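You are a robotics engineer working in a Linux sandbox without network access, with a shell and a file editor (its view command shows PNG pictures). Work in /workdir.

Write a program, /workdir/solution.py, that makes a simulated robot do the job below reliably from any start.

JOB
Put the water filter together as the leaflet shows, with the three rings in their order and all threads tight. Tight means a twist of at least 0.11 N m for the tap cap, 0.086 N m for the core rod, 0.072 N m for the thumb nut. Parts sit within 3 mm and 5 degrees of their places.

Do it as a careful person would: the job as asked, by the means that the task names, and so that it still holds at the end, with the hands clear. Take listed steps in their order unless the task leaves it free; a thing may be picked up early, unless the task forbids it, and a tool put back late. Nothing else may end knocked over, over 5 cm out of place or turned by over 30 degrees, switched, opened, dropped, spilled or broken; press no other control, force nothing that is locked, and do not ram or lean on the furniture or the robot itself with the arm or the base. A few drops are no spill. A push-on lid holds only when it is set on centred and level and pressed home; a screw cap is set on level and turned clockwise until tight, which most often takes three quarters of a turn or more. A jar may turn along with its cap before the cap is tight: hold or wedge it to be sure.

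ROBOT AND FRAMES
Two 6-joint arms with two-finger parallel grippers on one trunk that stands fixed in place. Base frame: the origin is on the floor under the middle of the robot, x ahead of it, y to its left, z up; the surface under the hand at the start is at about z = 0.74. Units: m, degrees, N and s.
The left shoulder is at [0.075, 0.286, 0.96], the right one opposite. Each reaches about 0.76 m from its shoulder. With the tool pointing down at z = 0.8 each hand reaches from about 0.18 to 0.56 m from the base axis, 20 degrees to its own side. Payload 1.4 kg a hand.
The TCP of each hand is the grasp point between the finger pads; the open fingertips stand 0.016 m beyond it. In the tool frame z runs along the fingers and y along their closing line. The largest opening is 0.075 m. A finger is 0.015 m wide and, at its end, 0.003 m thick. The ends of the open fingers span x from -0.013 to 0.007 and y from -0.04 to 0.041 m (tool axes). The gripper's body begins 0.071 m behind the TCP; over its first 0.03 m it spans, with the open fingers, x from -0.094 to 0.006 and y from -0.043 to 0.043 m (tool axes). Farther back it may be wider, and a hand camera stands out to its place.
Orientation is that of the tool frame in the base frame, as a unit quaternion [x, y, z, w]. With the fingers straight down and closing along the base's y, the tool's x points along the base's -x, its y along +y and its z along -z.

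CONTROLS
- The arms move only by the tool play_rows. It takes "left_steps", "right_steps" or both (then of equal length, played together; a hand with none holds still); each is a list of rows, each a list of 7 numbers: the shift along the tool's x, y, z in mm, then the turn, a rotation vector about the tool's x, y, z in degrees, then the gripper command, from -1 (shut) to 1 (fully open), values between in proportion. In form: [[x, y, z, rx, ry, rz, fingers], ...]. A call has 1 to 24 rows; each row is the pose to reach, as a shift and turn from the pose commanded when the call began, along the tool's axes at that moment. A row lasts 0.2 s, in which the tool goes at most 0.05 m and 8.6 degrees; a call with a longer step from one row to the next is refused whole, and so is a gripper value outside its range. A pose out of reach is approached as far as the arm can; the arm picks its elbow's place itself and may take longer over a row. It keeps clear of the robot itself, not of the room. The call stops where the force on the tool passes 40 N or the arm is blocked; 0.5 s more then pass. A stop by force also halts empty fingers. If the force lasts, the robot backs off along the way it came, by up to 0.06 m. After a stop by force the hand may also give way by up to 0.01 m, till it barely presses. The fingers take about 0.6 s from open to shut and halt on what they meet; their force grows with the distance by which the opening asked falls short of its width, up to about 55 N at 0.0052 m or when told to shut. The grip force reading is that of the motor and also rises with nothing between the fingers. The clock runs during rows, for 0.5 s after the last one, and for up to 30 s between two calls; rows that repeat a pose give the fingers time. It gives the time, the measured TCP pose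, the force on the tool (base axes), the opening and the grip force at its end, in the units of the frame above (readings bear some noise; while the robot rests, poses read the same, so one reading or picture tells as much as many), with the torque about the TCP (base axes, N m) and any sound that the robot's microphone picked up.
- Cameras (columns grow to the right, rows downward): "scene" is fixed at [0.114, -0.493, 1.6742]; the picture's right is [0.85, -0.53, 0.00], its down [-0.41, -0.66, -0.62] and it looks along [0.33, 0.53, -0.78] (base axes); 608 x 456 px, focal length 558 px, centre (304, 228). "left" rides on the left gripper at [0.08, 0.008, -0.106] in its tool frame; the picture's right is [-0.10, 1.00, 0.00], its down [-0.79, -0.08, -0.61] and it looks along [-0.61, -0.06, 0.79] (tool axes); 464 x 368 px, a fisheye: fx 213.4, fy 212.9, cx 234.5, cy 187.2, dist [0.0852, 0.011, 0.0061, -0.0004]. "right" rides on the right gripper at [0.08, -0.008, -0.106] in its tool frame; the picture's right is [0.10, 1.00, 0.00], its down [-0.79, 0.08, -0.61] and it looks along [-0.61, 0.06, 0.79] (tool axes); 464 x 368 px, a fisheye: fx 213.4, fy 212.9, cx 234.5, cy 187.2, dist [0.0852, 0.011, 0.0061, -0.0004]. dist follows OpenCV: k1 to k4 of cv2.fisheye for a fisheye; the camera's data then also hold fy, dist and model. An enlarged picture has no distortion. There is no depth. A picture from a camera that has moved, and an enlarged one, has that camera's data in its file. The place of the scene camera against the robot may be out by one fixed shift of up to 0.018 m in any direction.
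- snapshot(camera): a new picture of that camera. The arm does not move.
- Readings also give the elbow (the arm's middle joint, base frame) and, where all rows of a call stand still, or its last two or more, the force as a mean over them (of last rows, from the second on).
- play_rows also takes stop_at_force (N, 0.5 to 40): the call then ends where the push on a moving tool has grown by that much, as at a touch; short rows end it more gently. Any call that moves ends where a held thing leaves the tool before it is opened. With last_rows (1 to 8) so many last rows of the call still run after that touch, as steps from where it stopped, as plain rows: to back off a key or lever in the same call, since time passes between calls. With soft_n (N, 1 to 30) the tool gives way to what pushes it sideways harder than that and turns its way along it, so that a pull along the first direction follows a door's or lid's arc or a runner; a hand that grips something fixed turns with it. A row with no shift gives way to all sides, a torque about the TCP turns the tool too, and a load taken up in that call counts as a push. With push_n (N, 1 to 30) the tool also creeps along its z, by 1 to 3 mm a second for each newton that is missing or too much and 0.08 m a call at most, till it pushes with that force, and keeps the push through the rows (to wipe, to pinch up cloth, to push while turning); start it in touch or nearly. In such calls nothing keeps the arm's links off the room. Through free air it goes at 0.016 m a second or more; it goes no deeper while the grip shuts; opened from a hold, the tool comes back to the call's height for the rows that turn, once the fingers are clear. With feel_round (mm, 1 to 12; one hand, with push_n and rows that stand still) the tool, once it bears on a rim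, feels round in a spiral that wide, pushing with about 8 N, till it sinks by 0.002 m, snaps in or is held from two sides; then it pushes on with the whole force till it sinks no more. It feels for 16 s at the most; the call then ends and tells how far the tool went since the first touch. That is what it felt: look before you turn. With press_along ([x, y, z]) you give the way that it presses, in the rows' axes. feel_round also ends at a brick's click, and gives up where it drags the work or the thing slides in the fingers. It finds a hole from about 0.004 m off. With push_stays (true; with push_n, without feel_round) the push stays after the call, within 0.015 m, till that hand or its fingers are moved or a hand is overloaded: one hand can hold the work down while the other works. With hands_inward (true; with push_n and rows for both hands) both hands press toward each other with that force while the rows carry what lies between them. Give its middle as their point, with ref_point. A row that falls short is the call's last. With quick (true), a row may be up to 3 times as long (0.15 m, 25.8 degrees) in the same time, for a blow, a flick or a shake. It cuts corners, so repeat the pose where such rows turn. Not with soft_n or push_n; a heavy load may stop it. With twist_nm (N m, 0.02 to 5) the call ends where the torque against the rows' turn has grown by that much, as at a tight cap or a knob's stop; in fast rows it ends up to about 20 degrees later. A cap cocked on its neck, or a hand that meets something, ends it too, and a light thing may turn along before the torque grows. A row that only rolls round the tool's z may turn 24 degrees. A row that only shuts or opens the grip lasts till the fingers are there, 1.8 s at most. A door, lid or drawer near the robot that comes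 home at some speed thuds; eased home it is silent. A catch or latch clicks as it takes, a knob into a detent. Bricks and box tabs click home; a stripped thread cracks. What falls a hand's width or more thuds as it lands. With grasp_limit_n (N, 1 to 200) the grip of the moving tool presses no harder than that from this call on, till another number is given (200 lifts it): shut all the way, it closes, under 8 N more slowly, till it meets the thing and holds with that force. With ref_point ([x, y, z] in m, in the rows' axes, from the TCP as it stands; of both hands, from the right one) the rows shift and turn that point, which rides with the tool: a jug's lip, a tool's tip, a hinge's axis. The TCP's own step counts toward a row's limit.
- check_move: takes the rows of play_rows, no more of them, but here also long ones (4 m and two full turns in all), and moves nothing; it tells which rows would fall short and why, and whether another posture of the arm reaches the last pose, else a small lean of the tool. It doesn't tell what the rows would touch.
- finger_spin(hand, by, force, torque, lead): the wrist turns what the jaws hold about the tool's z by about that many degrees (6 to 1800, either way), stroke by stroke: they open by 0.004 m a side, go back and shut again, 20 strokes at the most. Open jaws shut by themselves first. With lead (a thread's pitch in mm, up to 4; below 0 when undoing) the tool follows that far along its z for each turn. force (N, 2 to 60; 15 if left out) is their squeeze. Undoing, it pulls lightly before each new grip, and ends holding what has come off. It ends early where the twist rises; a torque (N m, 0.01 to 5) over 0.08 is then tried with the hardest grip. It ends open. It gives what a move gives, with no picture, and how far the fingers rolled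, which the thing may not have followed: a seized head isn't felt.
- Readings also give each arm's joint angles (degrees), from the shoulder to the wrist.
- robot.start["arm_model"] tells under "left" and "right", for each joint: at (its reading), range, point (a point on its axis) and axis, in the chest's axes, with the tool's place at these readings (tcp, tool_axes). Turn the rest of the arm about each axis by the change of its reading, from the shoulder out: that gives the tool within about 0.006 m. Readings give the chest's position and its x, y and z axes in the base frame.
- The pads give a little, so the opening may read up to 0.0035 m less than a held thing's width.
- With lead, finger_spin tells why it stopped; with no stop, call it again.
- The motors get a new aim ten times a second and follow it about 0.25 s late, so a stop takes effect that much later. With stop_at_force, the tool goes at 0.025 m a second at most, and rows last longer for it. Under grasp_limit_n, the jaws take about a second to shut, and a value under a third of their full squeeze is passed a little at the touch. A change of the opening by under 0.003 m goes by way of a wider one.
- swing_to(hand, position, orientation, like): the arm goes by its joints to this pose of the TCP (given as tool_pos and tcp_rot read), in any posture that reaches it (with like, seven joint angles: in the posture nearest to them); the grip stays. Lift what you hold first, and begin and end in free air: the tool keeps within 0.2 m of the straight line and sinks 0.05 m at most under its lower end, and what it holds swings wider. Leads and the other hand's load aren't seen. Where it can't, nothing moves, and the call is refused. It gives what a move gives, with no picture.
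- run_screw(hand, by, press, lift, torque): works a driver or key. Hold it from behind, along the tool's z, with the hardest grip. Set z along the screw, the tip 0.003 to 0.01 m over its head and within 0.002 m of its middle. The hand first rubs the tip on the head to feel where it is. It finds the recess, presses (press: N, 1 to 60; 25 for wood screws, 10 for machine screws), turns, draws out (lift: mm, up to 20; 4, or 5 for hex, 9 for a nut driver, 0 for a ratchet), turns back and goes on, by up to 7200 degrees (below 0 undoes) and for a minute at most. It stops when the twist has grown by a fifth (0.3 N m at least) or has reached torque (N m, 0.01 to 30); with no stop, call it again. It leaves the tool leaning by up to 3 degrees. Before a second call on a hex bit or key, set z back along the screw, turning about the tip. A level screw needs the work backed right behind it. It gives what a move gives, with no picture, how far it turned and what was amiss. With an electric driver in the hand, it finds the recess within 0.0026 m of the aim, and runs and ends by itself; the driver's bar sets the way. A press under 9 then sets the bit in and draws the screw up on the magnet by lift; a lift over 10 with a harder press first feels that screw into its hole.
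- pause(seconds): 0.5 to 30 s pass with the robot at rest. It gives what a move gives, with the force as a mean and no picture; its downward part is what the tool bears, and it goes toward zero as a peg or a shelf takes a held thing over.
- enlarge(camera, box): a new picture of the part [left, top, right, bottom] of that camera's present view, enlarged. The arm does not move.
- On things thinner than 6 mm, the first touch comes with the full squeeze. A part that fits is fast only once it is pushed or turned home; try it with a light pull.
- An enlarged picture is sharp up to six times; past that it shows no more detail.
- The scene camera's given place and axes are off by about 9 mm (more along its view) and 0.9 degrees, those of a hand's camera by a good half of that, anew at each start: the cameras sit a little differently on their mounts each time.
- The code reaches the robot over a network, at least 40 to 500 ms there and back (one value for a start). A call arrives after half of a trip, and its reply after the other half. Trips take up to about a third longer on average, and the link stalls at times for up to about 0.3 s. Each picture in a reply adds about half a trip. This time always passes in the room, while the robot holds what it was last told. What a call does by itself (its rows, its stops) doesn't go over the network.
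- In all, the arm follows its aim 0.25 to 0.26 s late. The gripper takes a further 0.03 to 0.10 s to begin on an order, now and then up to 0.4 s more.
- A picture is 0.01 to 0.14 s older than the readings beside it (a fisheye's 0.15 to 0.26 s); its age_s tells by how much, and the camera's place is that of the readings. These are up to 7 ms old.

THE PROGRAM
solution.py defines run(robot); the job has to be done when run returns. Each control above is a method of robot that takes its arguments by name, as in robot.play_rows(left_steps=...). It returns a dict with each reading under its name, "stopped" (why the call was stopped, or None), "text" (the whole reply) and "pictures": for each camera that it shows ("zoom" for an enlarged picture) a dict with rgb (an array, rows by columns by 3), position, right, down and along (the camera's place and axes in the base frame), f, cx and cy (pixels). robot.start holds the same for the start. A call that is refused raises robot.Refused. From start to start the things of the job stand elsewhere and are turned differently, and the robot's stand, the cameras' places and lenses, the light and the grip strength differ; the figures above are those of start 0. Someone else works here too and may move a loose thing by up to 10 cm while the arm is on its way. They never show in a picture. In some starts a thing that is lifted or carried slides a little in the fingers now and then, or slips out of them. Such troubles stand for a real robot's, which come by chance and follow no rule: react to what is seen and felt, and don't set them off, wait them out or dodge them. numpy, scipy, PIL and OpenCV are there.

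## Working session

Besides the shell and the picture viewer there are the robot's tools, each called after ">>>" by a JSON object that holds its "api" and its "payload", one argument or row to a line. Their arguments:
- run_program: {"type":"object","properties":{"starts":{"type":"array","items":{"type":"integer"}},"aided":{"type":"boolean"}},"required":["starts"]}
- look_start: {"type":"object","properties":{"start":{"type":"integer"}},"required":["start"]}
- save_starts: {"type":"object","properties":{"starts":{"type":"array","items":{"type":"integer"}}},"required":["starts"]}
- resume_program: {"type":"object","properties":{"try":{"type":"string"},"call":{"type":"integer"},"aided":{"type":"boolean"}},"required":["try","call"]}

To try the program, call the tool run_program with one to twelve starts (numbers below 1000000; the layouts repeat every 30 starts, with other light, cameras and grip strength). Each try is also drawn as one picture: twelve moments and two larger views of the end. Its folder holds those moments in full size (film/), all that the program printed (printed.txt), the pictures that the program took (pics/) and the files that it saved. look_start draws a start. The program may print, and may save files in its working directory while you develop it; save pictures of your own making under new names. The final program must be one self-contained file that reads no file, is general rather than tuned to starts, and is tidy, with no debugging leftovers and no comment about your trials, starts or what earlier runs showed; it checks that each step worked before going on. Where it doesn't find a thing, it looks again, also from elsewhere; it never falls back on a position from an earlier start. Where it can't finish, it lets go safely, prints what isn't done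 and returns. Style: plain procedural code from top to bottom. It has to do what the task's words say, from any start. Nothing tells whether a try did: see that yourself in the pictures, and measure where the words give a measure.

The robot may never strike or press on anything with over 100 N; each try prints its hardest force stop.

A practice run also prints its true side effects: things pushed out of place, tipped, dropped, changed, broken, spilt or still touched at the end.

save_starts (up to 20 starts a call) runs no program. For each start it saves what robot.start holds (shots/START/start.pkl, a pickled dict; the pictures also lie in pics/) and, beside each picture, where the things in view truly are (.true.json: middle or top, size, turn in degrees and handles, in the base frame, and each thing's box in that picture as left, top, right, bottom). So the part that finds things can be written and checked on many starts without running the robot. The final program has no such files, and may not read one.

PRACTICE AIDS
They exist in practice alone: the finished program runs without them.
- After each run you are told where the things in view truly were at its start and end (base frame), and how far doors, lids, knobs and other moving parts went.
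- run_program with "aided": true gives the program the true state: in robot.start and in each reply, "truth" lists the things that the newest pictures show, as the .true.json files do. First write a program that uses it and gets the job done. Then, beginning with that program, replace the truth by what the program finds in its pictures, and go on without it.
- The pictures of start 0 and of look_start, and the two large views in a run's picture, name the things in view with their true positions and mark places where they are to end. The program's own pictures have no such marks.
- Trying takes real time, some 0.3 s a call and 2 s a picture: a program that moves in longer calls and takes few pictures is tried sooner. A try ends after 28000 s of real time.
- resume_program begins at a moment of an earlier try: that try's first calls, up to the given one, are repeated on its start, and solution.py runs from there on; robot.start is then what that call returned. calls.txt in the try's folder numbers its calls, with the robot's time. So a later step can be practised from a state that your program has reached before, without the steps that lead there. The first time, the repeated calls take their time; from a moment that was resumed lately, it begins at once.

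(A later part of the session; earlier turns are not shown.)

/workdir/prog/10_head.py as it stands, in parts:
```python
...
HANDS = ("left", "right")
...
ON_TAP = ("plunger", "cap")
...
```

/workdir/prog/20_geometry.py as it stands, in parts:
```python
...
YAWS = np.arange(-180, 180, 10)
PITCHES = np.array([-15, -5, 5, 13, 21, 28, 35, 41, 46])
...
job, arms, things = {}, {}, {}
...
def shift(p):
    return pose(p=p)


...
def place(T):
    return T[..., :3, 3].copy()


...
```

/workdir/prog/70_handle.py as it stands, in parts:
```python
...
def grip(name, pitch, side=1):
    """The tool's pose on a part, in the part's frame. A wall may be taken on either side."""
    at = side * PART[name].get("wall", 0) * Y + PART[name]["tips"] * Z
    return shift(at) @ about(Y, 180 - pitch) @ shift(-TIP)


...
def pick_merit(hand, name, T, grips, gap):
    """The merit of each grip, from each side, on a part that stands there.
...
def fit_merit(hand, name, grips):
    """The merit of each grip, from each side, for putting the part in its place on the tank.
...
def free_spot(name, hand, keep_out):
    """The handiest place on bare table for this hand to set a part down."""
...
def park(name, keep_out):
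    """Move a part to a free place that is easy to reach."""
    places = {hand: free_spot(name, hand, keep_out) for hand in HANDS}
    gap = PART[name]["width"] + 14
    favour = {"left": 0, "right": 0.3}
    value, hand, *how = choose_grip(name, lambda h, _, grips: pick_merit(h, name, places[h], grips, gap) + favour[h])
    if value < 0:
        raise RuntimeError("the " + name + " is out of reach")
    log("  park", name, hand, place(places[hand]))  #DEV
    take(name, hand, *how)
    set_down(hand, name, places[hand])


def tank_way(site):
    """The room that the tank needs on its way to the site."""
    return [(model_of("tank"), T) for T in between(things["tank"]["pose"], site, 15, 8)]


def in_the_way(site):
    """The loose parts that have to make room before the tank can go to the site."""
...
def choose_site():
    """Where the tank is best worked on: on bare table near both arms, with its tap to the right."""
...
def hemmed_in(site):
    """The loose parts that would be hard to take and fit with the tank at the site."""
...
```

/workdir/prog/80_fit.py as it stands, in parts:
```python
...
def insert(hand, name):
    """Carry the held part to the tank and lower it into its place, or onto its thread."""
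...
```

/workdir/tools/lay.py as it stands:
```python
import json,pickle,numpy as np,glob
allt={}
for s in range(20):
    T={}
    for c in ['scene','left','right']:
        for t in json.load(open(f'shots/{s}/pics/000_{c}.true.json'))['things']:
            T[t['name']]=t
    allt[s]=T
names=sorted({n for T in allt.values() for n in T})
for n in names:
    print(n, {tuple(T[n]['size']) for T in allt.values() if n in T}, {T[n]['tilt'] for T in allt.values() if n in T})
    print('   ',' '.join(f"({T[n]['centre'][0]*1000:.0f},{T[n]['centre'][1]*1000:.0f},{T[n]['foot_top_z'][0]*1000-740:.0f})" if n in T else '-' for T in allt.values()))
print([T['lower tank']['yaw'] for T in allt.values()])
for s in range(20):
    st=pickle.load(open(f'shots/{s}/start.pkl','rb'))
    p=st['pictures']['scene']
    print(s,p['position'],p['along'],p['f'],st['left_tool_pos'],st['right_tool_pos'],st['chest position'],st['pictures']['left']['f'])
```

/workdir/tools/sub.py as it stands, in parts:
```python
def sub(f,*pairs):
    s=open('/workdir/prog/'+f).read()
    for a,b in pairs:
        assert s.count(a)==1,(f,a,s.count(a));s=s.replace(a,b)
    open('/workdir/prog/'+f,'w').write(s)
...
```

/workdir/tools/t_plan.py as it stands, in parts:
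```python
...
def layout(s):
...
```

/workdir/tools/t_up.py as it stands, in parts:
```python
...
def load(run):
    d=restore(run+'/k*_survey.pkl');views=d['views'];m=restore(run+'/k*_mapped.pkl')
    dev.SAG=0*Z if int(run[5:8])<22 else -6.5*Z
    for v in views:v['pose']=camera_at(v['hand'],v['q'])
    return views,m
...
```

```bash
cd /workdir && cat prog/80_fit.py prog/85_run.py
```

```text
# ---------------------------------------------------------------- fitting

def tank_in(views, covers=()):
    """The tank's pose as these pictures of one hand show it, or None; the first of them is a whole one."""
    model, covers, best = model_of("tank"), [*covers, *others("tank")], (0.28, None)
    for reach, spins in ((16, [0]), (25, [0, -4, 4, -8, 8, -13, 13]), (110, [0])):
        T = search_table(views[0], model, things["tank"]["pose"], reach, [0] if "cap" in job["fitted"] else spins, covers)
        T = fit(views[:1], model, T, (8, 0.05, 5), (3, 2), covers)[0]
        T, score, _ = fit(views, model, T, (5, 0.5, 3), (3, 2, 1.2, 0.8), covers)
        if not job["fitted"]:
            score = min(score, tap_score(views, T, covers))
        log("  see tank", place(T) - place(things["tank"]["pose"]), turn_to_upright(T), heading(T[:3, 0]), score)  #DEV
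        if score > best[0] + 0.02 and lean(T) < 4 and abs(T[2, 3] - TABLE) < 12:
            best = score, T
        if best[0] > 0.52:
            break
    if best[1] is not None:
        things["tank"].update(pose=on_table(best[1]), state="loose", mark=None)
    return best[1]


def see_tank(views, covers=()):
    T = tank_in(views, covers)
    if T is None:
        keep("lost tank", views)  #DEV
        things["tank"]["state"] = "lost"
        raise RuntimeError("the tank is not where it was")
    return T


def off_centre(hand, name, T):
    """How far a part at this pose lies from midway between the fingers, along their closing line."""
    y = apply(inverse(tool_at(hand)) @ T, PART[name]["tips"] * Z)[1]
    return (y - np.sign(y) * PART[name].get("wall", 0)) * tool_at(hand)[:3, 1]


def see_in_hand(view, hand, name):
    """The held part's pose as the picture shows it, and how well; it may have slid or swung in the fingers."""
    model, known, tips = model_of(name), held_pose(hand), tool_at(hand) @ shift(TIP)
    swings = tips @ about(Y, np.array([0, -6, 6, -13, 13, -22, 22])) @ inverse(tips)
    found = [fit([view], model, known, (2, 2, 0.01), (3, 2, 1.2, 0.8))]
    for slid in (0, -12, 12, -24):
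        for T in swings @ shift(-off_centre(hand, name, known)) @ known @ shift(slid * Z):
            T = search(view, model, T, 10, (-6, 0, 6), sideways=10 if "wall" in PART[name] else 2)
            found.append(fit([view], model, T, (3, 3, 0.01)))
        if max(score for _, score, _ in found) > 0.5:
            break
    odd = [lean(inverse(known) @ T) + np.linalg.norm(place(T) - place(known))
           + 5 * np.linalg.norm(off_centre(hand, name, T)) for T, _, _ in found]
    return found[np.argmax([score for _, score, _ in found] - np.array(odd) / 200)][:2]


def line_up(hand, name):
    """Look at the held part and at its place together; the tank's pose as this hand sees it."""
    close = around(name, held_pose(hand), 8)
    views = [look(hand), look(hand, np.vstack([close, close - 25 * Z]))]
    T, score = see_in_hand(views[1], hand, name)
    log("  line up", name, "in hand", place(T) - place(held_pose(hand)), turn_to_upright(T), score)  #DEV
    if score < 0.3:
        keep("unseen " + name, views)  #DEV
        raise RuntimeError("the " + name + " is not seen in the fingers")
    arms[hand]["load"] = (name, inverse(tool_at(hand)) @ T)
    tank = see_tank(views, [(model_of(name), T)])
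    log("  seen", off_seat(hand, name, tank), truly(name))  #DEV
    keep("line " + name, views, T=T, tank=tank)  #DEV
    return tank


def upright_hold(hand, tank):
    """The tool's pose, turned no more than it takes, that stands the held part at the origin parallel to the tank."""
    T = held_pose(hand)
    return turn(np.degrees(np.cross(T[:3, 2], tank[:3, 2]))) @ shift(-place(T)) @ tool_at(hand)


def off_seat(hand, name, tank):
    """The held part's offset from the axis of its place, and its height on the tank."""
    return place(inverse(tank) @ held_pose(hand)) - seat_of(name) * [1, 1, 0]


def over_seat(hand, name, tank, level):
    """The tool pose that holds the part on the axis of its place, at this height on the tank."""
    return shift(apply(tank, seat_of(name) * [1, 1, 0] + level * Z)) @ upright_hold(hand, tank)


def lower(hand, name, tank, level, mm):
    """Lower the held part along that axis; whether it got down to this height."""
    start, end = (over_seat(hand, name, tank, z) for z in (off_seat(hand, name, tank)[2], level))
    slide(hand, between(start, end, mm))
    log("  lower", level, off_seat(hand, name, tank), truly(name))  #DEV
    return off_seat(hand, name, tank)[2] < level + 3.5


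def skid(hand):
    """How far the soft arm lets the held part skid sideways for each mm by which something holds it up."""
    arm = arms[hand]
    at = place(tool_at(hand, arm["links"] + np.eye(7, 6)) @ arm["load"][1])
    per_degree = at[:6] - at[6]
    give = per_degree[:, 2] / STIFFNESS @ per_degree
    return give / give[2] - Z


def enter(hand, name, mouth, bottom):
    """Line the held part up with the narrow place at this height and lead it in.

    Where it catches, try anew, each time a little farther aside."""
    for _ in range(8):
        tank = line_up(hand, name)
        tries = things[name]["tries"] = things[name].get("tries", -1) + 1
        aside = about(Z, yaw_of(hand) + 137.5 * tries)[:3, 0] * 0.9 * max(tries % 12 - 1, 0) ** 0.5
        aim = shift(aside - skid(hand)) @ tank
        creep(hand, over_seat(hand, name, aim, mouth + 3), 1.0, 4)
        log("  above", "(0, 0)" * (tries < 2) or tries, off_seat(hand, name, tank), truly(name), "skid", *skid(hand)[:2])  #DEV
        if lower(hand, name, aim, max(mouth - 7, bottom - 0.5), 2.5):
            return tank
        keep("stuck " + name, [look(hand, around(name, held_pose(hand), 15))])  #DEV
        slide(hand, between(tool_at(hand), over_seat(hand, name, tank, mouth + 5), 3))
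    raise RuntimeError("the " + name + " does not go into its place")


def circling(T, width):
    """Poses that circle out from this one by so many mm, and back."""
    return shift(about(Z, np.arange(16) * 60)[:, :3, 0] * width * np.sin(np.linspace(0.3, np.pi, 16))[:, None]) @ T


def bring(hand, name):
    """Carry the held part to above its place; the tank's pose as the hand sees it there."""
    tank = things["tank"]["pose"]
    held = upright_hold(hand, tank)
    lift_clear(hand)
    value = fit_merit(hand, name, held[None])[0]
    if value.max() < -2:
        set_down(hand, name, free_spot(name, hand, []))
        raise RuntimeError("the " + name + " has slid in the fingers")
    above = shift(apply(tank, seat_of(name) * [1, 1, 0] + (PART[name]["meets"][0] + 16) * Z)) @ about(Z, YAWS) @ held
    goal = above[np.argmax(value - shunned(above, "bring " + name))]
    job["misses"].append(("bring " + name, goal[:3, 1]))
    travel(hand, goal)
    tank = line_up(hand, name)
    job["misses"].pop()
    return tank


def insert(hand, name):
    """Carry the held part to the tank and lower it into its place, or onto its thread."""
    meets, bottom, tank = PART[name]["meets"], PART[name]["seat"] + thread_left(name), bring(hand, name)
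    creep(hand, over_seat(hand, name, tank, meets[0] + 5), 2, 2)
    if len(meets) > 1 and not lower(hand, name, tank, meets[1] + 7, 6):
        raise RuntimeError("the " + name + " catches on the way to its place")
    tank = enter(hand, name, meets[-1], bottom)
    for shake in (0, 2, 4):
        if shake:
            slide(hand, circling(over_seat(hand, name, tank, off_seat(hand, name, tank)[2] + 1), shake))
        if off_seat(hand, name, tank)[2] < bottom + 2 or lower(hand, name, tank, bottom, 6):
            slide(hand, [over_seat(hand, name, tank, bottom - 0.5)] * 2, press=2.5)
            log("  pressed", off_seat(hand, name, tank), truly(name))  #DEV
            return
    keep("stuck " + name, [look(hand), look(hand, around(name, held_pose(hand), 20))])  #DEV
    if name in THREAD or off_seat(hand, name, tank)[2] > min(bottom + 6, meets[-1] - 3):
        raise RuntimeError("the " + name + " does not go all the way down")


def thread_left(name):
    """How far the part still has to sink on its thread."""
    _, pitch, length = THREAD.get(name, (0, 0, 0))
    return np.clip(length - job["turned"], 0, length) * pitch / 360


def on_thread(name, tank):
    return shift(apply(tank, seat_of(name) + thread_left(name) * Z))


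def see_on_tank(hand, name):
    """Pictures of the part in its place, and the tank's pose as they show it."""
    T = on_thread(name, things["tank"]["pose"])
    views = [look(hand), look(hand, around(name, T, 20))]
    return views, see_tank(views, [(model_of(name), T)])


def yaw_of(hand):
    return heading(tool_at(hand)[:3, 1]) - 90


def room_to_turn(hand, name, way, given=0):
    """For each pitch, how far the hand can go on round the part, clockwise (1) or back (-1), the first degrees given."""
    side = round((yaw_of(hand) - way * given - YAWS[0]) / 10)
    room = swing_room(hand, name, grip(name, PITCHES))[int(way < 0), :, side % len(YAWS)]
    return np.minimum(room + way * (yaw_of(hand) - YAWS[0] - 10 * side), 180)


def room_ahead(hand, name, way, given=0):
    return room_to_turn(hand, name, way, given)[np.abs(PITCHES - pitch_of(tool_at(hand))).argmin()]


def regrip(hand, name, way):
    """Open the fingers, swing back round the part as far as there is room, and take hold of it anew."""
    arm, change = arms[hand], np.abs(PITCHES - pitch_of(tool_at(hand)))
    rooms = room_to_turn(hand, name, -way, 20)
    best = np.where(change < 12, rooms + room_to_turn(hand, name, way) - 2 * change, -np.inf).argmax()
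    back = yaw_of(hand) + way * np.linspace(0, rooms[best], int(rooms[best] / 18) + 2)
    held = about(Z, back) @ grip(name, PITCHES[best])
    aims = [arm["q"]] * 3 + list(aims_for(hand, shift(place(held_pose(hand))) @ held))
    follow(hand, aims, [0] + [unload(hand)] * (len(aims) - 1))
    renew_aim(hand)
    T = on_thread(name, see_on_tank(hand, name)[1])
    if np.linalg.norm(place(T) - place(things[name]["pose"])) > 18:
        rise(hand, hover(name))
        raise RuntimeError("the " + name + " is no longer between the fingers")
    creep(hand, T @ held[-1], 1.5, 2)
    shut(hand, name, T, held[-1])


def stroke(hand, name, angle, press, **options):
    """Turn the held part clockwise, pressing down, and lead it back to where it first stood; False at a stop."""
    steps = np.linspace(0, angle, int(abs(angle) / 13) + 3)[1:]
    centre, end = place(held_pose(hand)), yaw_of(hand) - angle
    back = np.clip(job["axis"] - centre[:2], -7, 7) * max(abs(angle), 60) / 140
    path = centre + np.outer(steps / angle, [*back, -angle * THREAD[name][1] / 360])
    aims = aims_for(hand, shift(path) @ about(Z, -steps) @ shift(-centre) @ tool_at(hand), press)
    ran = play(hand, aims, quick=True, **options)
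    job["turned"] += angle - (yaw_of(hand) - end + 180) % 360 + 180
    log("  stroke", job["turned"], ran, job["reply"][hand + "_ft_torque"][2], job["axis"] - centre[:2], place(held_pose(hand)) - path[-1], round(pitch_of(tool_at(hand))), "ax", np.cross(place(tool_at(hand)) - place(held_pose(hand)), job["reply"][hand + "_wrist_force"])[2] / 1000, truly(name))  #DEV
    if not holds(hand, name):
        raise RuntimeError("the fingers have lost the " + name)
    return ran


def wind(hand, name, angle, press, **options):
    """Turn the held part by so many degrees clockwise, stroke by stroke; a stop ends it early."""
    way, goal = np.sign(angle), job["turned"] + angle
    for _ in range(int(abs(angle) / 20) + 1):
        size = way * (goal - job["turned"])
        if size < 5:
            return
        room = room_ahead(hand, name, way)
        if room < min(size, 15):
            regrip(hand, name, way)
            room = room_ahead(hand, name, way, 20)
        if not stroke(hand, name, way * min(size, room), press, **options):
            return


def stays_on(hand, name):
    """Whether the thread holds the held part against a light pull."""
    start = tool_at(hand)
    slide(hand, between(start, shift(8 * Z) @ start, 3))
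    lifted = off_seat(hand, name, line_up(hand, name))[2] - PART[name]["seat"] - thread_left(name)
    log("  pull", lifted, place(tool_at(hand)) - place(start), truly(name))  #DEV
    if lifted > 3.5:
        job["turned"] = 0
        return False
    slide(hand, between(tool_at(hand), start, 2))
    return True


def start_thread(hand, name):
    """Settle the held part level on its thread, give it its first turn, and see that the thread has caught it."""
    down = over_seat(hand, name, line_up(hand, name), PART[name]["seat"] + thread_left(name) - 0.5)
    slide(hand, [*between(tool_at(hand), down, 2, 2), *circling(down, 3)], press=2.5)
    log("  settled", off_seat(hand, name, things["tank"]["pose"]), truly(name))  #DEV
    job["axis"] = place(held_pose(hand))[:2]
    stroke(hand, name, max(room_ahead(hand, name, 1), 10), 2.5)
    if not stays_on(hand, name):
        raise RuntimeError("the thread has not caught the " + name)


def bite(hand, name):
    """Turn the held part a little; the twist that this met, as a multiple of a tight one.

    Pressing down keeps the tank from turning, but pressing on the tap would tip it. A twist that drags the tank
    along counts as twice a tight one."""
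    before = things["tank"]["pose"]
    wind(hand, name, 8, 2 if name == "cap" else 8)
    twist = job["reply"][hand + "_ft_torque"][2] - IDLE_TWIST
    dragged = turn_of(before @ inverse(see_on_tank(hand, name)[1]))[2]
    return 2 if dragged > 4 else twist / THREAD[name][0]


def screw(hand, name):
    """Turn the held part clockwise, at last in short bites, until two or three of them in a row find it tight."""
    length, firm = THREAD[name][2], []
    log("  wind", name)  #DEV
    if job["turned"] == 0:
        start_thread(hand, name)
    while len(firm) < 2 or len(firm) == 2 and firm[-1] < 1.7:
        if job["turned"] > length + 450:
            raise RuntimeError("the " + name + " does not get tight")
        if job["turned"] < length - 40 and not firm:
            wind(hand, name, length - 30 - job["turned"], 2, twist_nm=0.15)
        tightness = bite(hand, name)
        firm = firm + [tightness] if tightness > 1 else []
    if job["turned"] < length - 90:
        unscrew(hand, name)
        raise RuntimeError("the " + name + " was cocked on its thread")


def unscrew(hand, name):
    """Turn the held part back until a light pull lifts it off its thread."""
    for beyond in (30, 120, 240):
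        wind(hand, name, -beyond - job["turned"], -1, twist_nm=0.4)
        if not stays_on(hand, name):
            return
    raise RuntimeError("the " + name + " does not come off its thread")


def sits(hand, name):
    """Whether the hand's pictures show the part in its place; if it has hung up above that, note where."""
    views, tank = see_on_tank(hand, name)
    covers, seat, best = [(model_of("tank"), tank)], tank @ shift(seat_of(name)), (0, None)
    for up in range(0, PART[name]["meets"][0] - PART[name]["seat"] + 6, 5):
        T, score, _ = fit(views, model_of(name), seat @ shift(up * Z), (2, 3, 0.01), covers=covers)
        share = colour_share(views[0], name, T, covers)[0]
        if score > best[0] and score * share ** 0.5 > 0.25:
            best = score, T
        log("  sits", name, place(inverse(seat) @ T), turn_to_upright(T), score, share, truly(name)) if up == 0 or best[0] == score else 0  #DEV
        if best[0] > 0.45:
            break
    keep("done " + name, views, tank=tank, T=T)  #DEV
    score, T = best
    if score < 0.3:
        things[name]["state"] = "lost"
        return False
    things[name].update(pose=shift(place(T)), state="loose")
    return np.abs(place(inverse(seat) @ T)).max() < 3.5 and lean(inverse(seat) @ T) < 4


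def stand_back(hand):
    """Go to where the camera sees the whole tank."""
    at = place(things["tank"]["pose"]) + max(height("tank") + 70, 280) * Z
    out = (at - place(arms[hand]["base"])) * [1, 1, 0]
    T = shift(at - 110 * unit(out)) @ about(Z, heading(out)) @ about(Y, 154)
    travel(hand, T, None if arms[hand]["load"] else WIDE_OPEN)


def pick_up(name):
    """Take a part so that it can be fitted; from an awkward place it is moved to a better one first."""
    fresh = things[name]["pose"][2, 3] < TABLE + 15
    if fresh:
        job["turned"] = 0
    elif job["turned"]:
        things[name]["pose"] = on_thread(name, things["tank"]["pose"])
    value, *how = choose_grip(name, fit_merit)
    if fresh and value < 2.5:
        park(name, [])
        value, *how = choose_grip(name, fit_merit)
    if value < 0:
        raise RuntimeError("no hand can fit the " + name)
    take(name, *how)


def put_on(name):
    """Take a part, fit it and see that it sits."""
    if things[name]["state"] != "held":
        pick_up(name)
    hand = next(hand for hand in HANDS if arms[hand]["load"])
    if job["turned"] == 0:
        insert(hand, name)
    if name in THREAD:
        screw(hand, name)
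    let_go(hand)
    if name == "lid" or name not in THREAD and not sits(hand, name):
        stand_back(hand)
        if not sits(hand, name):
            raise RuntimeError("the " + name + " does not sit in its place")
    job["fitted"].append(name)
    job["turned"] = 0
    del things[name]


# ---------------------------------------------------------------- the job

def find_again(name):
    """Look for a lost part with both hands, the nearer one first."""
    last = place(things[name]["pose"])
    for hand in sorted(HANDS, key=lambda hand: np.linalg.norm(place(arms[hand]["base"]) - last)):
        rest(other_hand(hand))
        if name == "tank" and "deck" in job["fitted"]:
            stand_back(hand)
            tank_in([look(hand)])
        else:
            assign(look_round(hand), [name], 0.25)
        if things[name]["state"] != "lost":
            return
    raise RuntimeError("the " + name + " is nowhere in sight")


def recover():
    """After a mishap, free the hands that have lost their load and find what is lost."""
    for hand in HANDS:
        if arms[hand]["load"] and not holds(hand, arms[hand]["load"][0]):
            name = arms[hand]["load"][0]
            let_go(hand)
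            things[name]["state"] = "lost"
            sight(hand, name)
        elif arms[hand]["load"] and things["tank"]["state"] == "lost":
            if job["turned"]:
                let_go(hand)
            else:
                lift_clear(hand)
    for name in list(things):
        if things[name]["state"] == "lost":
            find_again(name)


def persist(step, *what):
    """Do a step, and try it again where something goes wrong, every third time with a new grip."""
    for tries in range(1, 10):
        try:
            recover()
            for hand in HANDS if tries in (4, 7) else ():
                empty(hand)
            return step(*what)
        except (RuntimeError, job["robot"].Refused) as trouble:
            log("TROUBLE", trouble)  #DEV
            keep("trouble")  #DEV
            if tries == 9:
                raise


def withdraw(hand):
    """Leave this hand empty and clear of the work."""
    for _ in range(3):
        try:
            empty(hand)
            return rest(hand)
        except (RuntimeError, job["robot"].Refused) as trouble:
            reason = str(trouble)
    print("The " + hand + " hand is not at rest because " + reason + ".")


def run(robot):
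    set_up(robot)
    try:
        persist(survey)
        keep("mapped")  #DEV
        persist(place_tank)
        keep("carried")  #DEV
        for name in list(PART)[1:]:
            persist(put_on, name)
            log("DONE", name, truly(name))  #DEV
    except (RuntimeError, robot.Refused) as trouble:
        print("Stopped because " + str(trouble) + ". Not fitted:", ", ".join(list(PART)[1 + len(job["fitted"]):]))
    for hand in HANDS:
        withdraw(hand)
```

```bash
cd /workdir && grep -E "grip (cap|plunger)|park|site|DONE|TROUBLE" runs/024_start94/out.txt | cut -c1-160 | head -30; python tools/lay.py 2>/dev/null | sed -n 1,12p | cut -c1-400
```

```text
[39 40] site [410. -20. 740.] []
[39 40]   grip plunger 3.84 right 31 pitch, yaw, side, ahead 5 20 1 1.78
[39 40]   grip cap 3.78 right 51 pitch, yaw, side, ahead 35 90 1 1.44
[54 97]   grip plunger 3.82 right 31 pitch, yaw, side, ahead -5 40 1 1.44
[83 133] DONE plunger T [ 0.6 -0.2 46. ] rel 56 tilt 0 tank [401 -22] -10/0
[83 133]   grip cap 3.78 right 51 pitch, yaw, side, ahead 35 90 1 1.44
[187 296] DONE cap T [-0.5 -0.1 62. ] rel 239 tilt 0 tank [402 -28] -13/0
[215 329] DONE deck T [ -0.8   0.7 129. ] rel 263 tilt 0 tank [402 -28] -13/0
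[240 363] DONE gasket T [ -0.5  -0.3 139. ] rel 191 tilt 0 tank [402 -28] -13/0
[388 599] DONE rod T [  0.2   0.5 151. ] rel 133 tilt 0 tank [403 -26] -14/0
[410 631] DONE red ring T [  0.2   0.5 151. ] rel 248 tilt 0 tank [403 -26] -14/0
[433 662] DONE yellow ring T [  0.4  -0.5 171. ] rel 249 tilt 0 tank [403 -26] -14/0
[455 692] DONE black ring T [  0.4  -0.5 191. ] rel 41 tilt 0 tank [403 -26] -14/0
[478 725] DONE sleeve T [  1.4  -0.2 148. ] rel 230 tilt 0 tank [403 -26] -14/0
[500 756] DONE plate T [  1.4  -0.2 213. ] rel 140 tilt 0 tank [403 -26] -14/0
[655 1008] DONE nut T [  0.2   0.5 222. ] rel 260 tilt 0 tank [403 -26] -14/0
[682 1049] DONE upper tank T [ -0.    1.5 139. ] rel 249 tilt 0 tank [403 -26] -14/0
[707 1082] DONE lid T [ -1.    1.2 250. ] rel 264 tilt 0 tank [403 -26] -14/0
carbon ring {(0.044, 0.044, 0.02)} {0}
    (661,-212,0) (512,-455,0) (605,-366,0) (341,-184,4) (335,-170,4) (248,-40,0) (319,-64,0) (700,-299,0) (650,-291,0) (636,-376,0) (288,-228,4) (328,-114,4) (271,-116,4) (553,-82,0) (476,-177,4) (419,-230,4) (309,-253,0) (357,-251,4) (285,-223,4) (278,-330,0)
ceramic sleeve {(0.056, 0.056, 0.065)} {0}
    (475,-130,4) (263,-16,0) (598,-61,4) (637,-275,0) (504,-270,4) (250,39,0) (427,-164,4) (366,-38,0) (525,-180,4) (532,-268,4) (667,-247,0) (592,-293,0) (521,-372,0) (415,-188,4) (632,-262,0) (406,-348,4) (454,-109,4) (306,-120,0) (505,-232,4) (475,-80,4)
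core rod {(0.016, 0.016, 0.086)} {0}
    (485,-283,4) (485,-333,4) (585,-233,4) (535,-283,4) (485,-333,4) (485,-333,4) (535,-333,4) (585,-333,4) (535,-333,4) (535,-433,4) (483,-314,4) (485,-283,4) (485,-283,4) (535,-333,4) (535,-333,4) (485,-383,4) (588,-279,4) (535,-383,4) (483,-381,4) (485,-233,4)
end plate {(0.056, 0.056, 0.009)} {0}
    (329,396,4) (282,290,4) (399,444,4) (355,398,4) (341,288,4) (305,325,4) (293,331,4) (426,315,4) (404,316,4) (329,257,4) (287,378,4) (248,54,0) (262,348,4) (327,286,4) (387,363,4) (287,237,4) (426,358,4) (332,292,4) (287,228,4) (286,460,4)
filter deck {(0.139, 0.139, 0.022)} {0, 1}
    (310,217,4) (310,167,4) (430,270,4) (360,217,4) (310,167,4) (297,189,4) (343,162,4) (410,167,4) (370,164,4) (358,60,4) (303,170,4) (306,288,4) (310,217,4) (372,164,4) (360,167,4) (310,117,4) (400,208,4) (363,117,4) (291,90,3) (292,269,4)
filter lid {(0.134, 0.134, 0.037)} {0, 1}
    (460,217,4) (460,167,4) (580,262,4) (510,217,4) (460,167,4) (460,167,4) (493,163,4) (560,167,4) (520,163,4) (508,59,4) (453,162,4) (460,217,4) (460,217,4) (522,166,4) (510,167,4) (476,100,4) (550,211,4) (513,113,4) (449,114,4) (442,266,4)
```

```bash
cd /workdir && cat prog/20_geometry.py prog/50_motion.py
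```

```text
# Joint limits, the lag that friction leaves in each joint, and the play between each motor and its link.
LOWEST = np.array([-140, -85, 30, -87, -87, -117])
HIGHEST = np.array([140, 117, 172, 87, 87, 117])
LAG = np.array([0.28, 0.55, 0.5, 0.35, 0.33, 0.3])
PLAY = np.array([0.15, 0.05, 0.04, 0.05, 0.08, 0.07])
# Stiffness of the joints, from N m a radian to N mm a square degree.
STIFFNESS = np.array([80, 80, 80, 40, 10, 10]) * 1000 * np.radians(1) ** 2
# The soft wrist gives under the hand's weight, much as if the tool were set back by this.
SAG = -6.5 * Z
# The upper front edge (x, z) of the platform that the arms stand on, and the radius and top of an arm's post.
PLATFORM = np.array([162, 855])
POST = np.array([76, 45])

# The middle of the fingers' ends, and a finger's outline from its front root round the tip to its back (tool frame).
TIP = np.array([1.0, 0, 16])
FINGER = np.array([[13, 22, -60], [9, 6.3, -16.7], [6.9, 1.7, 13.6], [4.7, 0, 16], [-8.5, 0, 14.8], [-45, 0.9, -33]])
WIDE_OPEN = 75.0

# The stretch of table within the arms' reach, as its two corners.
FIELD = np.array([[150, -720], [800, 720]])

# The sides from which a part may be taken, and how far the fingers may lean outward.
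YAWS = np.arange(-180, 180, 10)
PITCHES = np.array([-15, -5, 5, 13, 21, 28, 35, 41, 46])
TANK_WEIGHT = 5.5

# What is known while the job runs.
job, arms, things = {}, {}, {}


# ---------------------------------------------------------------- geometry

def unit(v):
    return v / (np.linalg.norm(v, axis=-1, keepdims=True) + 1e-12)


def pose(R=np.eye(3), p=0 * X):
    T = np.zeros(np.broadcast_shapes(np.shape(R)[:-2], np.shape(p)[:-1]) + (4, 4))
    T[..., :3, :3], T[..., :3, 3], T[..., 3, 3] = R, p, 1
    return T


def shift(p):
    return pose(p=p)


def turn(v):
    """The turn by a rotation vector, or by each of many."""
    R = Rotation.from_rotvec(np.radians(np.reshape(v, (-1, 3)))).as_matrix()
    return pose(R.reshape(np.shape(v) + (3,)))


def about(axis, angle):
    return turn(np.multiply.outer(angle, axis))


def turn_of(T):
    v = Rotation.from_matrix(T[..., :3, :3].reshape(-1, 3, 3)).as_rotvec()
    return np.degrees(v).reshape(T.shape[:-2] + (3,))


def place(T):
    return T[..., :3, 3].copy()


def inverse(T):
    return np.linalg.inv(T)


def apply(T, points):
    return points @ T[:3, :3].T + T[:3, 3]


def heading(v):
    return np.degrees(np.arctan2(v[..., 1], v[..., 0]))


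def lean(T):
    return np.degrees(np.arccos(np.clip(T[2, 2], -1, 1)))


def pitch_of(T):
    """How far a tool's fingers lean away from its camera."""
    return np.degrees(np.arcsin(-T[2, 0]))


def on_table(T):
    return shift([*place(T)[:2], TABLE]) @ about(Z, heading(T[:3, 0]))


def links(q):
    """Poses of the elbow, the wrist and the tool in the arm's own frame."""
    q = np.moveaxis(q, -1, 0)
    elbow = about(Z, q[0]) @ shift(20 * X) @ about(Y, q[1]) @ shift(264 * Z)
    wrist = elbow @ about(Y, q[2] - 90) @ shift([245, 0, 60])
    hand = wrist @ about(Y, q[3]) @ shift(74 * X) @ about(Z, q[4]) @ about(X, q[5])
    return elbow, wrist, hand @ shift([166.3, 0, -44]) @ about(Y, 90)


def solve_arm(T, straightest=0):
    """Joint angles for a tool pose in the arm's own frame; out of reach the elbow is at its straightest angle."""
    w = place(T @ shift([-44, 0, -166.3]))
    swing = heading(w)
    T = about(Z, -swing) @ T @ about(Y, -90)
    pitch = np.arctan2(-T[..., 2, 0], T[..., 0, 0])
    side = np.degrees(np.arcsin(np.clip(T[..., 1, 0], -1, 1)))
    rest = about(Z, -side) @ about(Y, -np.degrees(pitch)) @ T
    out, up = np.hypot(w[..., 0], w[..., 1]) - 20 - 74 * np.cos(pitch), w[..., 2] + 74 * np.sin(pitch)
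    upper, fore = 264, np.hypot(245, 60)
    bend = np.arccos(np.clip((out ** 2 + up ** 2 - upper ** 2 - fore ** 2) / (2 * upper * fore), -1, 1))
    bend = np.maximum(bend, np.radians(straightest) - np.arctan2(60, 245))
    shoulder = np.degrees(np.arctan2(out, up) - np.arctan2(fore * np.sin(bend), upper + fore * np.cos(bend)))
    elbow = np.degrees(bend + np.arctan2(60, 245))
    roll = np.degrees(np.arctan2(rest[..., 2, 1], rest[..., 1, 1]))
    return np.stack([swing, shoulder, elbow, np.degrees(pitch) - shoulder - elbow + 90, side, roll], -1)


def joint_room(q):
    return np.minimum(q - LOWEST, HIGHEST - q).min(-1)


def arm_base(hand, error):
    """An arm's error is the shift and turn of its base, six joint offsets and the turn of its camera."""
    return arms[hand]["base"] @ shift(error[..., :3]) @ turn(error[..., 3:6])


def tool_at(hand, q=None, error=None):
    """Where the tool truly is at these joint angles (by default the present ones)."""
    q = arms[hand]["links"] if q is None else q
    error = arms[hand]["error"] if error is None else error
    return arm_base(hand, error) @ links(q + error[..., 6:12])[2] @ shift(SAG)


def camera_at(hand, q=None, error=None):
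    error = arms[hand]["error"] if error is None else error
    return tool_at(hand, q, error) @ shift(TIP) @ turn(error[..., 12:]) @ shift(-TIP) @ arms[hand]["mount"]


def joints_for(hand, T):
    error = arms[hand]["error"]
    return solve_arm(inverse(arm_base(hand, error)) @ T @ shift(-SAG), LOWEST[2] + error[8]) - error[6:12]


# ---------------------------------------------------------------- keeping clear

def hand_balls(gap):
    """Balls (x, y, z, radius) in the tool frame that fill the fingers, the gripper's body and its camera."""
    balls = []
    for z in (14, 8, 1, -8, -18, -30, -43, -58):
        r, back = np.interp(-z, [-16, 17, 60], [1.5, 4, 13]), np.interp(-z, [-16, 62], [-8, -94])
        for x in np.linspace(7 - r, back + r, int((7 - back) / (2 * r + 3)) + 1):
            balls += [(x, side * (gap / 2 + r), z, r) for side in (-1, 1)]
    balls += [(x, y, -86, 18) for x in (-10, -44, -78) for y in (-28, 0, 28)]
    balls += [(-44, 0, -120, 36), (-44, 0, -175, 68), (20, 0, -114, 9), (40, 0, -114, 9), (60, 0, -114, 9)]
    return np.array(balls + [(88, 0, -116, 20)])


def part_balls(name, T):
    """Small balls over the outside of a part."""
    model = model_of(name)
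    points = corners(model, 16)
    walls = [points * [1, 1, 0] + z * Z for z in np.arange(15, points[:, 2].max(), 15)]
    outer = np.hypot(points[:, 0], points[:, 1]) > radius(name) - 0.1
    points = np.unique(np.vstack([points] + [wall[outer] for wall in walls]).round(), axis=0)
    return np.c_[apply(T, points), np.ones(len(points))]


def gap_to(model, T, centres, radii):
    """For each ball, its distance from the model, taken as filled down to its underside; 40 at the most."""
    out = np.full(centres.shape[:-1], 40.0)
    radii = np.broadcast_to(radii, out.shape)
    middle, size = extent(model)
    near = np.linalg.norm(centres - apply(T, middle), axis=-1) - radii < size + 40
    points = apply(inverse(T), centres[near])
    for name, at in model:
        s, p = np.array(SECTION[name], float), points - at
        r, z = np.hypot(p[:, :1], p[:, 1:2]), p[:, 2:]
        side = np.abs(r - (s[1:, 0] + s[:-1, 0]) / 2) - np.abs(np.diff(s[:, 0])) / 2
        above = np.maximum(z - np.maximum(s[1:, 1], s[:-1, 1]), -z)
        out[near] = np.minimum(out[near], np.hypot(np.maximum(side, 0), np.maximum(above, 0)).min(1) - radii[near])
    return out


def ball_centres(q, balls):
    """Where the hand's balls, and five more along the forearm, lie in the arm's own frame."""
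    elbow, wrist, tool = links(q)
    centres = balls @ np.swapaxes(tool[..., :3, :3], -1, -2) + place(tool)[..., None, :]
    return np.concatenate([centres, np.linspace(place(elbow), place(wrist), 5, axis=-2)], -2)


def gap_to_body(hand, centres):
    platform = (centres + place(arms[hand]["base"]))[..., ::2] - PLATFORM
    post = np.stack([np.hypot(centres[..., 0], centres[..., 1]), centres[..., 2]], -1) - POST
    return np.linalg.norm(np.maximum([platform, post], 0), axis=-1).min(0)


def clearance(hand, q, gap, obstacles, other_tool, load=None):
    """For each set of joint angles, how far the hand, the forearm and the load stay from everything.

    The robot guards its body by its own readings, so the hand has to be clear of it by those as well."""
    balls = hand_balls(gap) if load is None else np.vstack([hand_balls(gap), part_balls(*load)])
    error, radii = arms[hand]["error"], np.r_[balls[:, 3], [40] * 5]
    centres = ball_centres(q + error[6:12], balls[:, :3] + SAG)
    least = np.minimum(gap_to_body(hand, centres) - 2, gap_to_body(hand, ball_centres(q, balls[:, :3])) - 10) - radii
    centres = apply(arm_base(hand, error), centres)
    least = np.minimum(least, np.where(radii > 5, centres[..., 2] - radii - TABLE - 8, 40))
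    least = np.minimum(least, np.linalg.norm(centres - apply(other_tool, -100 * Z), axis=-1) - radii - 130)
    for model, T in obstacles:
        least = np.minimum(least, gap_to(model, T, centres, radii))
    return least.min(-1)


# ---------------------------------------------------------------- moving

def other_hand(hand):
    return HANDS[hand == "left"]


def note_joints(hand, T):
    arm = arms[hand]
    arm["q"] = solve_arm(inverse(arm["base"]) @ T)
    arm["links"] = np.clip(arm.get("links", arm["q"]), arm["q"] - PLAY, arm["q"] + PLAY)


def read_pose(reply, hand):
    return pose(Rotation.from_quat(reply[hand + "_tcp_rot"]).as_matrix(), 1000 * np.array(reply[hand + "_tool_pos"]))


def note_reply(reply):
    job["reply"] = {k: v for k, v in reply.items() if k != "pictures"}
    for hand in HANDS:
        note_joints(hand, read_pose(reply, hand))
        arms[hand]["gap"] = 1000 * reply[hand + "_finger_gap"]


def play(hand, aims, gaps=None, **options):
    """Send joint aims and finger openings as rows; False if the robot stopped short."""
    arm = arms[hand]
    gaps = np.broadcast_to(arm["opening"] if gaps is None else gaps, len(aims))
    for first in range(0, len(aims), 24):
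        chunk, openings = np.array(aims[first:first + 24]), gaps[first:first + 24]
        steps = inverse(links(arm["aim"])[2]) @ links(chunk)[2]
        rows = np.c_[place(steps), turn_of(steps), np.clip(2 * openings / WIDE_OPEN - 1, -1, 1)]
        reply = job["robot"].play_rows(**{hand + "_steps": rows.tolist()}, **options)
        note_reply(reply)
        arm["aim"], arm["opening"] = chunk[-1], openings[-1]
        for aim in chunk:
            arm["trail"] = np.clip(arm["trail"], aim - LAG, aim + LAG)
        if reply["stopped"] or "out of reach" in reply["text"] or "short" in reply["text"]:
            arm.update(aim=arm["q"], trail=arm["q"], adrift=True)
            return False
    return True


def follow(hand, aims, gaps=None):
    ran, load = play(hand, aims, gaps, quick=True), arms[hand]["load"]
    if load and not holds(hand, load[0]):
        raise RuntimeError("the fingers have lost the " + load[0])
    if not ran:
        raise RuntimeError("the " + hand + " hand was stopped on its way")


def holds(hand, name):
    return max(PART[name]["width"] - 4.5, 0.3) < arms[hand]["gap"] < PART[name]["width"] + 0.5


def paced(way, mm, degrees, ease=0):
    """Joint angles along the way, so far apart at the most, the first and last few of them closer."""
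    fine = np.vstack([np.linspace(a, b, 30) for a, b in zip(way, way[1:])])
    T = links(fine)[2]
    steps = inverse(T[:-1]) @ T[1:]
    size = np.maximum(np.linalg.norm(place(steps), axis=1) / mm, np.linalg.norm(turn_of(steps), axis=1) / degrees)
    gone = np.r_[0, np.cumsum(np.maximum(size, np.abs(np.diff(fine, axis=0)).max(1) / 1.5 / degrees) + 1e-9)]
    speed = np.convolve(np.ones(int(gone[-1]) + 1), np.ones(ease + 1))
    return np.array([np.interp(np.cumsum(speed) / speed.sum() * gone[-1], gone, joint) for joint in fine.T]).T


def raised(hand, q, level):
    """Joint angles with the tool lifted to that level, and drawn in or leant as far as the reach demands."""
    T = tool_at(hand, q)
    inward = unit((place(arms[hand]["base"]) - place(T)) * [1, 1, 0])
    options = joints_for(hand, shift(max(level - T[2, 3], 0) * Z + np.outer(np.arange(0, 300, 15), inward)) @ T)
    return np.clip(options[np.argmax(options[:, 2] > np.clip(q[2], 33, 40) - 1)], LOWEST + 1, HIGHEST - 1)


def detours(hand, q, scene):
    """Joint angles above and beside these, to which the arm has a free way; those with the most room first."""
    moves = np.array([[swing, -lift, bend, (lift - bend) / 2, 0, 0]
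                      for lift in (15, 30, 45) for swing in (0, -14, 14, -28, 28) for bend in (0, 20)])
    ways = np.clip(q + np.linspace(0, moves, 16), LOWEST, HIGHEST)
    clear = clearance(hand, ways, *scene)
    return ways[-1, np.argsort(-4 * clear[1:].min(0) - clear[-1], kind="stable")]


def ways_between(hand, start, goal, scene):
    """Ways as lists of joint angles: the straight one, then ever higher ones, then detours."""
    yield [start, goal]
    up, down = [start], [goal]
    for level in TABLE + np.arange(100, 440, 55):
        up, down = up + [raised(hand, start, level)], [raised(hand, goal, level)] + down
        yield from (up + [goal], [start] + down, up + down)
    outs = [up] + [[start, q, raised(hand, q, level)] for q in detours(hand, start, scene)[:3]]
    ins = [down] + [[raised(hand, q, level), q, goal] for q in detours(hand, goal, scene)[:3]]
    yield from (first + last for first in outs for last in ins)


def find_way(hand, goal, gap):
    """Joint angles to go through, so that the hand and its load pass over everything."""
    start, scene = arms[hand]["q"], (gap, others(), tool_at(other_hand(hand)), arms[hand]["load"])
    ends, best = clearance(hand, np.array([start, goal]), *scene), (-np.inf,)
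    for way in ways_between(hand, start, goal, scene):
        q = paced(way, 12, 5)
        tips = place(tool_at(hand, np.vstack([start, q])))
        near_ends = [end - 2 + 0.15 * np.linalg.norm(tips[1:] - tips[k], axis=1) for end, k in zip(ends, (0, -1))]
        clear = clearance(hand, q, *scene)
        spare = (clear - np.minimum(np.minimum(*near_ends), 28)).min()
        if spare >= 0:
            return way[1:]
        if clear.min() > min(*ends, 7) - 4 and spare > best[0]:
            best = spare, way
    log("   tight way", best[0], ends)  #DEV
    if len(best) == 1:
        raise RuntimeError("the hand has no clear way")
    return best[1][1:]


def travel(hand, T, gap=None):
    """Go to a tool pose through free air."""
    arm = arms[hand]
    gap = arm["opening"] if gap is None else gap
    if gap < arm["opening"] - 3:
        follow(hand, [arm["aim"]], gap)
    goal = np.clip(joints_for(hand, T), LOWEST, HIGHEST)
    way = [arm["aim"]] + find_way(hand, goal, max(gap, arm["gap"]))
    aims = paced(way, *((45, 10) if arm["load"] else (65, 15)), ease=2)
    follow(hand, [*aims, goal], gap)
    arm["droop"] = 0
    renew_aim(hand)


def renew_aim(hand):
    """After a stop the robot's aim is not known exactly; give it anew."""
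    arm = arms[hand]
    if arm.pop("adrift", False):
        aim = arm["base"] @ links(arm["aim"])[2]
        note_reply(job["robot"].swing_to(hand=hand, position=(place(aim) / 1000).tolist(),
                                         orientation=Rotation.from_matrix(aim[:3, :3]).as_quat().tolist(),
                                         like=job["reply"][hand + "_joint angles"]))


def between(start, end, mm=5.0, degrees=4.0):
    """Poses in even steps from start to end, with the fingertips on a straight line."""
    start, end = start @ shift(TIP), end @ shift(TIP)
    move, spin = place(end) - place(start), turn_of(inverse(start) @ end)
    count = int(max(np.linalg.norm(move) / mm, np.linalg.norm(spin) / degrees)) + 1
    share = np.arange(1, count + 1)[:, None] / count
    return shift(share * move) @ start @ turn(share * spin) @ shift(-TIP)


def aims_for(hand, poses, press=0.0):
    """Aims that lead the soft joints through these poses, pressing down with so many newtons."""
    arm = arms[hand]
    path = joints_for(hand, np.array(poses))
    lead = [(arm["aim"] - arm["trail"]) / LAG]
    for step in np.diff([arm["links"], *path], axis=0):
        lead.append(np.clip(0.7 * lead[-1] + step / 0.1, -1, 1))
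    heights = (tool_at(hand, path[:, None] + np.eye(7, 6)) @ shift(TIP))[..., 2, 3]
    push = np.reshape(press, (-1, 1)) * (heights[:, 6:] - heights[:, :6]) / STIFFNESS
    return np.clip(path + arm["droop"] + (LAG + PLAY) * np.array(lead[1:]) + push, LOWEST - 1, HIGHEST + 1)


def slide(hand, poses, press=0.0):
    follow(hand, aims_for(hand, poses, press))


def creep(hand, goal, tolerance, tries=4):
    """Bring the tool to a pose near by, in free air, until the readings show it there."""
    arm = arms[hand]
    for left in range(tries, -1, -1):
        arm["droop"] = np.clip(0.4 * arm["droop"] + 0.6 * (arm["trail"] - arm["q"]), -0.7, 0.7)
        miss = apply(tool_at(hand), TIP) - apply(goal, TIP)
        trace = [*trace, miss] if left < tries else [miss]  #DEV
        if left == 0 or np.linalg.norm(miss * [1, 1, 0.5]) < tolerance:
            log("     creep", *trace)  #DEV
            return
        if np.linalg.norm(miss[:2]) > 40:
            raise RuntimeError("the hand is far from where it should be")
        slide(hand, between(tool_at(hand), goal, 10))


# ---------------------------------------------------------------- looking

def look(hand, points=None, box=None):
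    """A picture from this hand at rest: the whole, or enlarged around these points or to this box."""
    arm = arms[hand]
    size = np.array(arm["lens"]["mask"].shape[::-1])
    if points is not None:
        uv = np.clip(project(dict(arm["lens"], pose=camera_at(hand)), points), 0, size)
        half = np.clip(np.ptp(uv, axis=0).max() / 2, 35, 130)
        middle = np.clip((uv.min(0) + uv.max(0)) / 2, half, size - half)
        box = np.r_[middle - half, middle + half]
    for _ in range(3):
        if box is None:
            view = as_view(job["robot"].snapshot(camera=hand)["pictures"][hand])
        else:
            view = as_view(job["robot"].enlarge(camera=hand, box=[int(edge) for edge in box])["pictures"]["zoom"])
        before = tool_at(hand, arm["q"])
        note_joints(hand, view["pose"] @ inverse(arm["given mount"]))
        if np.linalg.norm(place(tool_at(hand, arm["q"])) - place(before)) < 0.8:
            break
        log("     still moving", place(tool_at(hand, arm["q"])) - place(before))  #DEV
    view.update(hand=hand, q=arm["links"], pose=camera_at(hand), rgb=cv2.transform(view["rgb"], arm["balance"]))
    view["mask"] = hand_mask(view, arm["gap"])
    return view


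def around(name, T, margin):
    """Points that enclose a part with some room to spare."""
    points = corners(model_of(name))
    return apply(T, points + margin * unit(points - points.mean(0)))


def find_fingers(hand):
    """Find where the camera truly sits on the hand, from a picture of the open fingers."""
    arm = arms[hand]
    points, tangents = [], []
    for side in (-1, 1):
        line = (FINGER + arm["gap"] / 2 * Y) * [1, side, 1]
        for a, b, count in zip(line[1:], line[2:], (20, 2, 8, 30)):
            points.append(np.linspace(a, b, count + 2)[1:-1])
            tangents.append(np.tile(unit(b - a), (count, 1)))
    model = np.array([np.vstack(points), np.vstack(tangents)])
    view = look(hand, apply(tool_at(hand), model[0] * [1, 1.3, 1]))
    view.update(pose=arm["given mount"], mask=0 * view["mask"])
    T = search(view, model, np.eye(4), 16, np.arange(-28, 29, 4))
    T, score, _ = fit([view], model, T, (10, 0.01, 0.01), (3, 2, 1.5))
    log("  fingers", hand, place(T), round(score, 2))  #DEV
    if score > 0.5:
        arm["mount"] = inverse(T) @ arm["given mount"]
    return score > 0.5


def balance_colours(hand):
    """Take the colour cast out of this hand's pictures, so that its own fingers look neutral."""
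    view = look(hand)
    own = cv2.erode(view["mask"], np.ones((15, 15)))[:260] > 0
    colour = view["rgb"][:260][own].mean(0)
    arms[hand]["balance"] = np.diag(colour.mean() / colour)
```

```bash
cd /workdir && cat tools/sub.py && python - <<'E'
import sys;sys.path.insert(0,'tools')
from sub import *
sub('prog/70_handle.py',('favour = {"left": 0, "right": 0.3}','favour = {"left": 0, "right": 1.5 if name in ON_TAP else 0.3}'))
E
python tools/t_plan.py 4; python tools/build.py exp/full.py; timeout 500 python tools/mock.py 4 exp/full.py 2>&1 | tail -5
```

```text
def sub(f,*pairs):
    s=open('/workdir/prog/'+f).read()
    for a,b in pairs:
        assert s.count(a)==1,(f,a,s.count(a));s=s.replace(a,b)
    open('/workdir/prog/'+f,'w').write(s)
def redef(f,name,text):
    import re
    s=open('/workdir/prog/'+f).read();a=s.index('def '+name+'(');m=re.search(r'\n\n\n(?=\S)',s[a:]);b=a+m.start() if m else len(s.rstrip('\n'))
    s=s[:a]+text.strip('\n')+s[b:] if text else s[:a]+s[b+3:]
    open('/workdir/prog/'+f,'w').write(s.rstrip('\n')+'\n')
4 [400. -10.] 1.6 PARK cap l 3.8 [290. 500.] tank 3.9 r 21 0; PARK cap l 4.4 [290. 500.] cap l 2.3 35 60; cap l 35 stroke 30; rod r 21 stroke 160; nut r 28 stroke 140; 
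1907 lines
[372 585] DONE sleeve 
[393 615] DONE plate 
[517 826] DONE nut 
[539 861] DONE upper tank 
[559 888] DONE lid Traceback (most recent call last):
  File "<stdin>", line 3, in <module>
  File "/workdir/tools/sub.py", line 2, in sub
    s=open('/workdir/prog/'+f).read()
      ~~~~^^^^^^^^^^^^^^^^^^^^
FileNotFoundError: [Errno 2] No such file or directory: '/workdir/prog/prog/70_handle.py'
```

```bash
cd /workdir && python - <<'E'
import sys;sys.path.insert(0,'tools')
from sub import *
sub('70_handle.py',('favour = {"left": 0, "right": 0.3}','favour = {"left": 0, "right": 1.5 if name in ON_TAP else 0.3}'))
E
python tools/t_plan.py 4; python - <<'E'
import json,glob
for s in range(20):
    TT={}
    for f in glob.glob(f'/workdir/shots/{s}/pics/*.true.json'):
        for t in json.load(open(f))['things']:TT[t['name']]=t
    print(s,[(n,[round(1000*x) for x in TT[n]['centre'][:2]]) for n in TT if n in('tap cap','tap plunger','lower tank')])
E
```

```text
4 [400. -10.] 1.5 PARK cap l 3.8 [290. 500.] tank 3.9 r 21 0; PARK cap l 4.4 [290. 500.] cap l 2.3 35 60; cap l 35 stroke 30; rod r 21 stroke 160; nut r 28 stroke 140; 
0 [('lower tank', [445, 21]), ('tap plunger', [310, -71]), ('tap cap', [322, -415])]
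1 [('lower tank', [443, -14]), ('tap plunger', [361, -118]), ('tap cap', [389, -455])]
2 [('lower tank', [484, 64]), ('tap plunger', [351, 140]), ('tap cap', [673, -336])]
3 [('lower tank', [483, 30]), ('tap plunger', [448, -307]), ('tap cap', [592, -416])]
4 [('lower tank', [427, -28]), ('tap plunger', [210, -174]), ('tap cap', [233, -85])]
5 [('lower tank', [455, -29]), ('tap plunger', [247, -169]), ('tap cap', [486, -257])]
6 [('lower tank', [513, -31]), ('tap plunger', [274, -200]), ('tap cap', [436, -488])]
7 [('lower tank', [533, -28]), ('tap plunger', [399, -208]), ('tap cap', [562, -160])]
8 [('lower tank', [479, -29]), ('tap plunger', [476, -140]), ('tap cap', [333, -215])]
9 [('lower tank', [480, -133]), ('tap plunger', [378, -360]), ('tap cap', [346, -94])]
10 [('lower tank', [377, -15]), ('tap plunger', [244, 28]), ('tap cap', [449, -390])]
11 [('lower tank', [417, 29]), ('tap plunger', [315, -430]), ('tap cap', [415, -398])]
12 [('lower tank', [472, 38]), ('tap plunger', [220, 55]), ('tap cap', [484, -210])]
13 [('lower tank', [383, -22]), ('tap plunger', [534, -278]), ('tap cap', [537, -450])]
14 [('lower tank', [487, -21]), ('tap plunger', [271, -163]), ('tap cap', [326, -482])]
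15 [('lower tank', [464, -78]), ('tap plunger', [313, -267]), ('tap cap', [660, -344])]
16 [('lower tank', [525, 30]), ('tap plunger', [373, 29]), ('tap cap', [599, -213])]
17 [('lower tank', [498, -78]), ('tap plunger', [375, -191]), ('tap cap', [254, -253])]
18 [('lower tank', [413, -80]), ('tap plunger', [228, -92]), ('tap cap', [435, -406])]
19 [('lower tank', [448, 80]), ('tap plunger', [422, -20]), ('tap cap', [246, 45])]
```

```bash
cd /workdir && cat > tmp/t4.py <<'E'
import sys;sys.path.insert(0,'tools')
from t_plan import *
layout(4);dev.log=lambda *a:None
for n,t in things.items():print(n,place(t['pose']).round())
site=choose_site();print(in_the_way(site),hemmed_in(site))
np.set_printoptions(linewidth=200,precision=1,suppress=True)
for h in HANDS:
    g=grip('cap',PITCHES)
    v=pick_merit(h,'cap',shift(place(things['cap']['pose'])),g,43)
    print(h,v.max(1),YAWS[v.argmax(1)])
    P=free_spot('cap',h,tank_way(site));print(place(P),pick_merit(h,'cap',P,g,46).max(1))
    s=things['tank']['pose'];things['tank']['pose']=site;print('fit',fit_merit(h,'cap',g).max(1));things['tank']['pose']=s
E
python tmp/t4.py
```

```text
tank [450. -30. 740.]
plunger [ 210. -174.  740.]
deck [310. 167. 744.]
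gasket [ 412. -348.  744.]
red ring [ 341. -455.  740.]
yellow ring [ 435. -175.  744.]
black ring [ 335. -170.  744.]
sleeve [ 504. -270.  744.]
plate [341. 288. 744.]
upper tank [460. 323. 744.]
lid [460. 167. 744.]
cap [233. -85. 740.]
rod [ 485. -333.  744.]
nut [ 530. -439.  740.]
[] ['cap']
left [2.  2.  1.8 1.4 1.4 1.4 1.4 1.3 1.7] [ -10  -70  -70  -90  -90  -90  -90  -90 -130]
[290. 500. 740.] [2.  2.  2.  2.  2.  2.  2.  2.  1.9]
fit [ -0.   -0.7 -12.2 -12.2  -0.5  -0.4   0.1   0.    0. ]
right [  2.    2.    1.5   1.3   1.1 -10.  -10.    1.2   1.5] [  60   50   80   90   90 -180 -180  140  120]
[ 440. -520.  740.] [2. 2. 2. 2. 2. 2. 2. 2. 2.]
fit [ 0.7  0.7  0.4 -0.3 -0.2  0.4  1.6  1.6  1.6]
```

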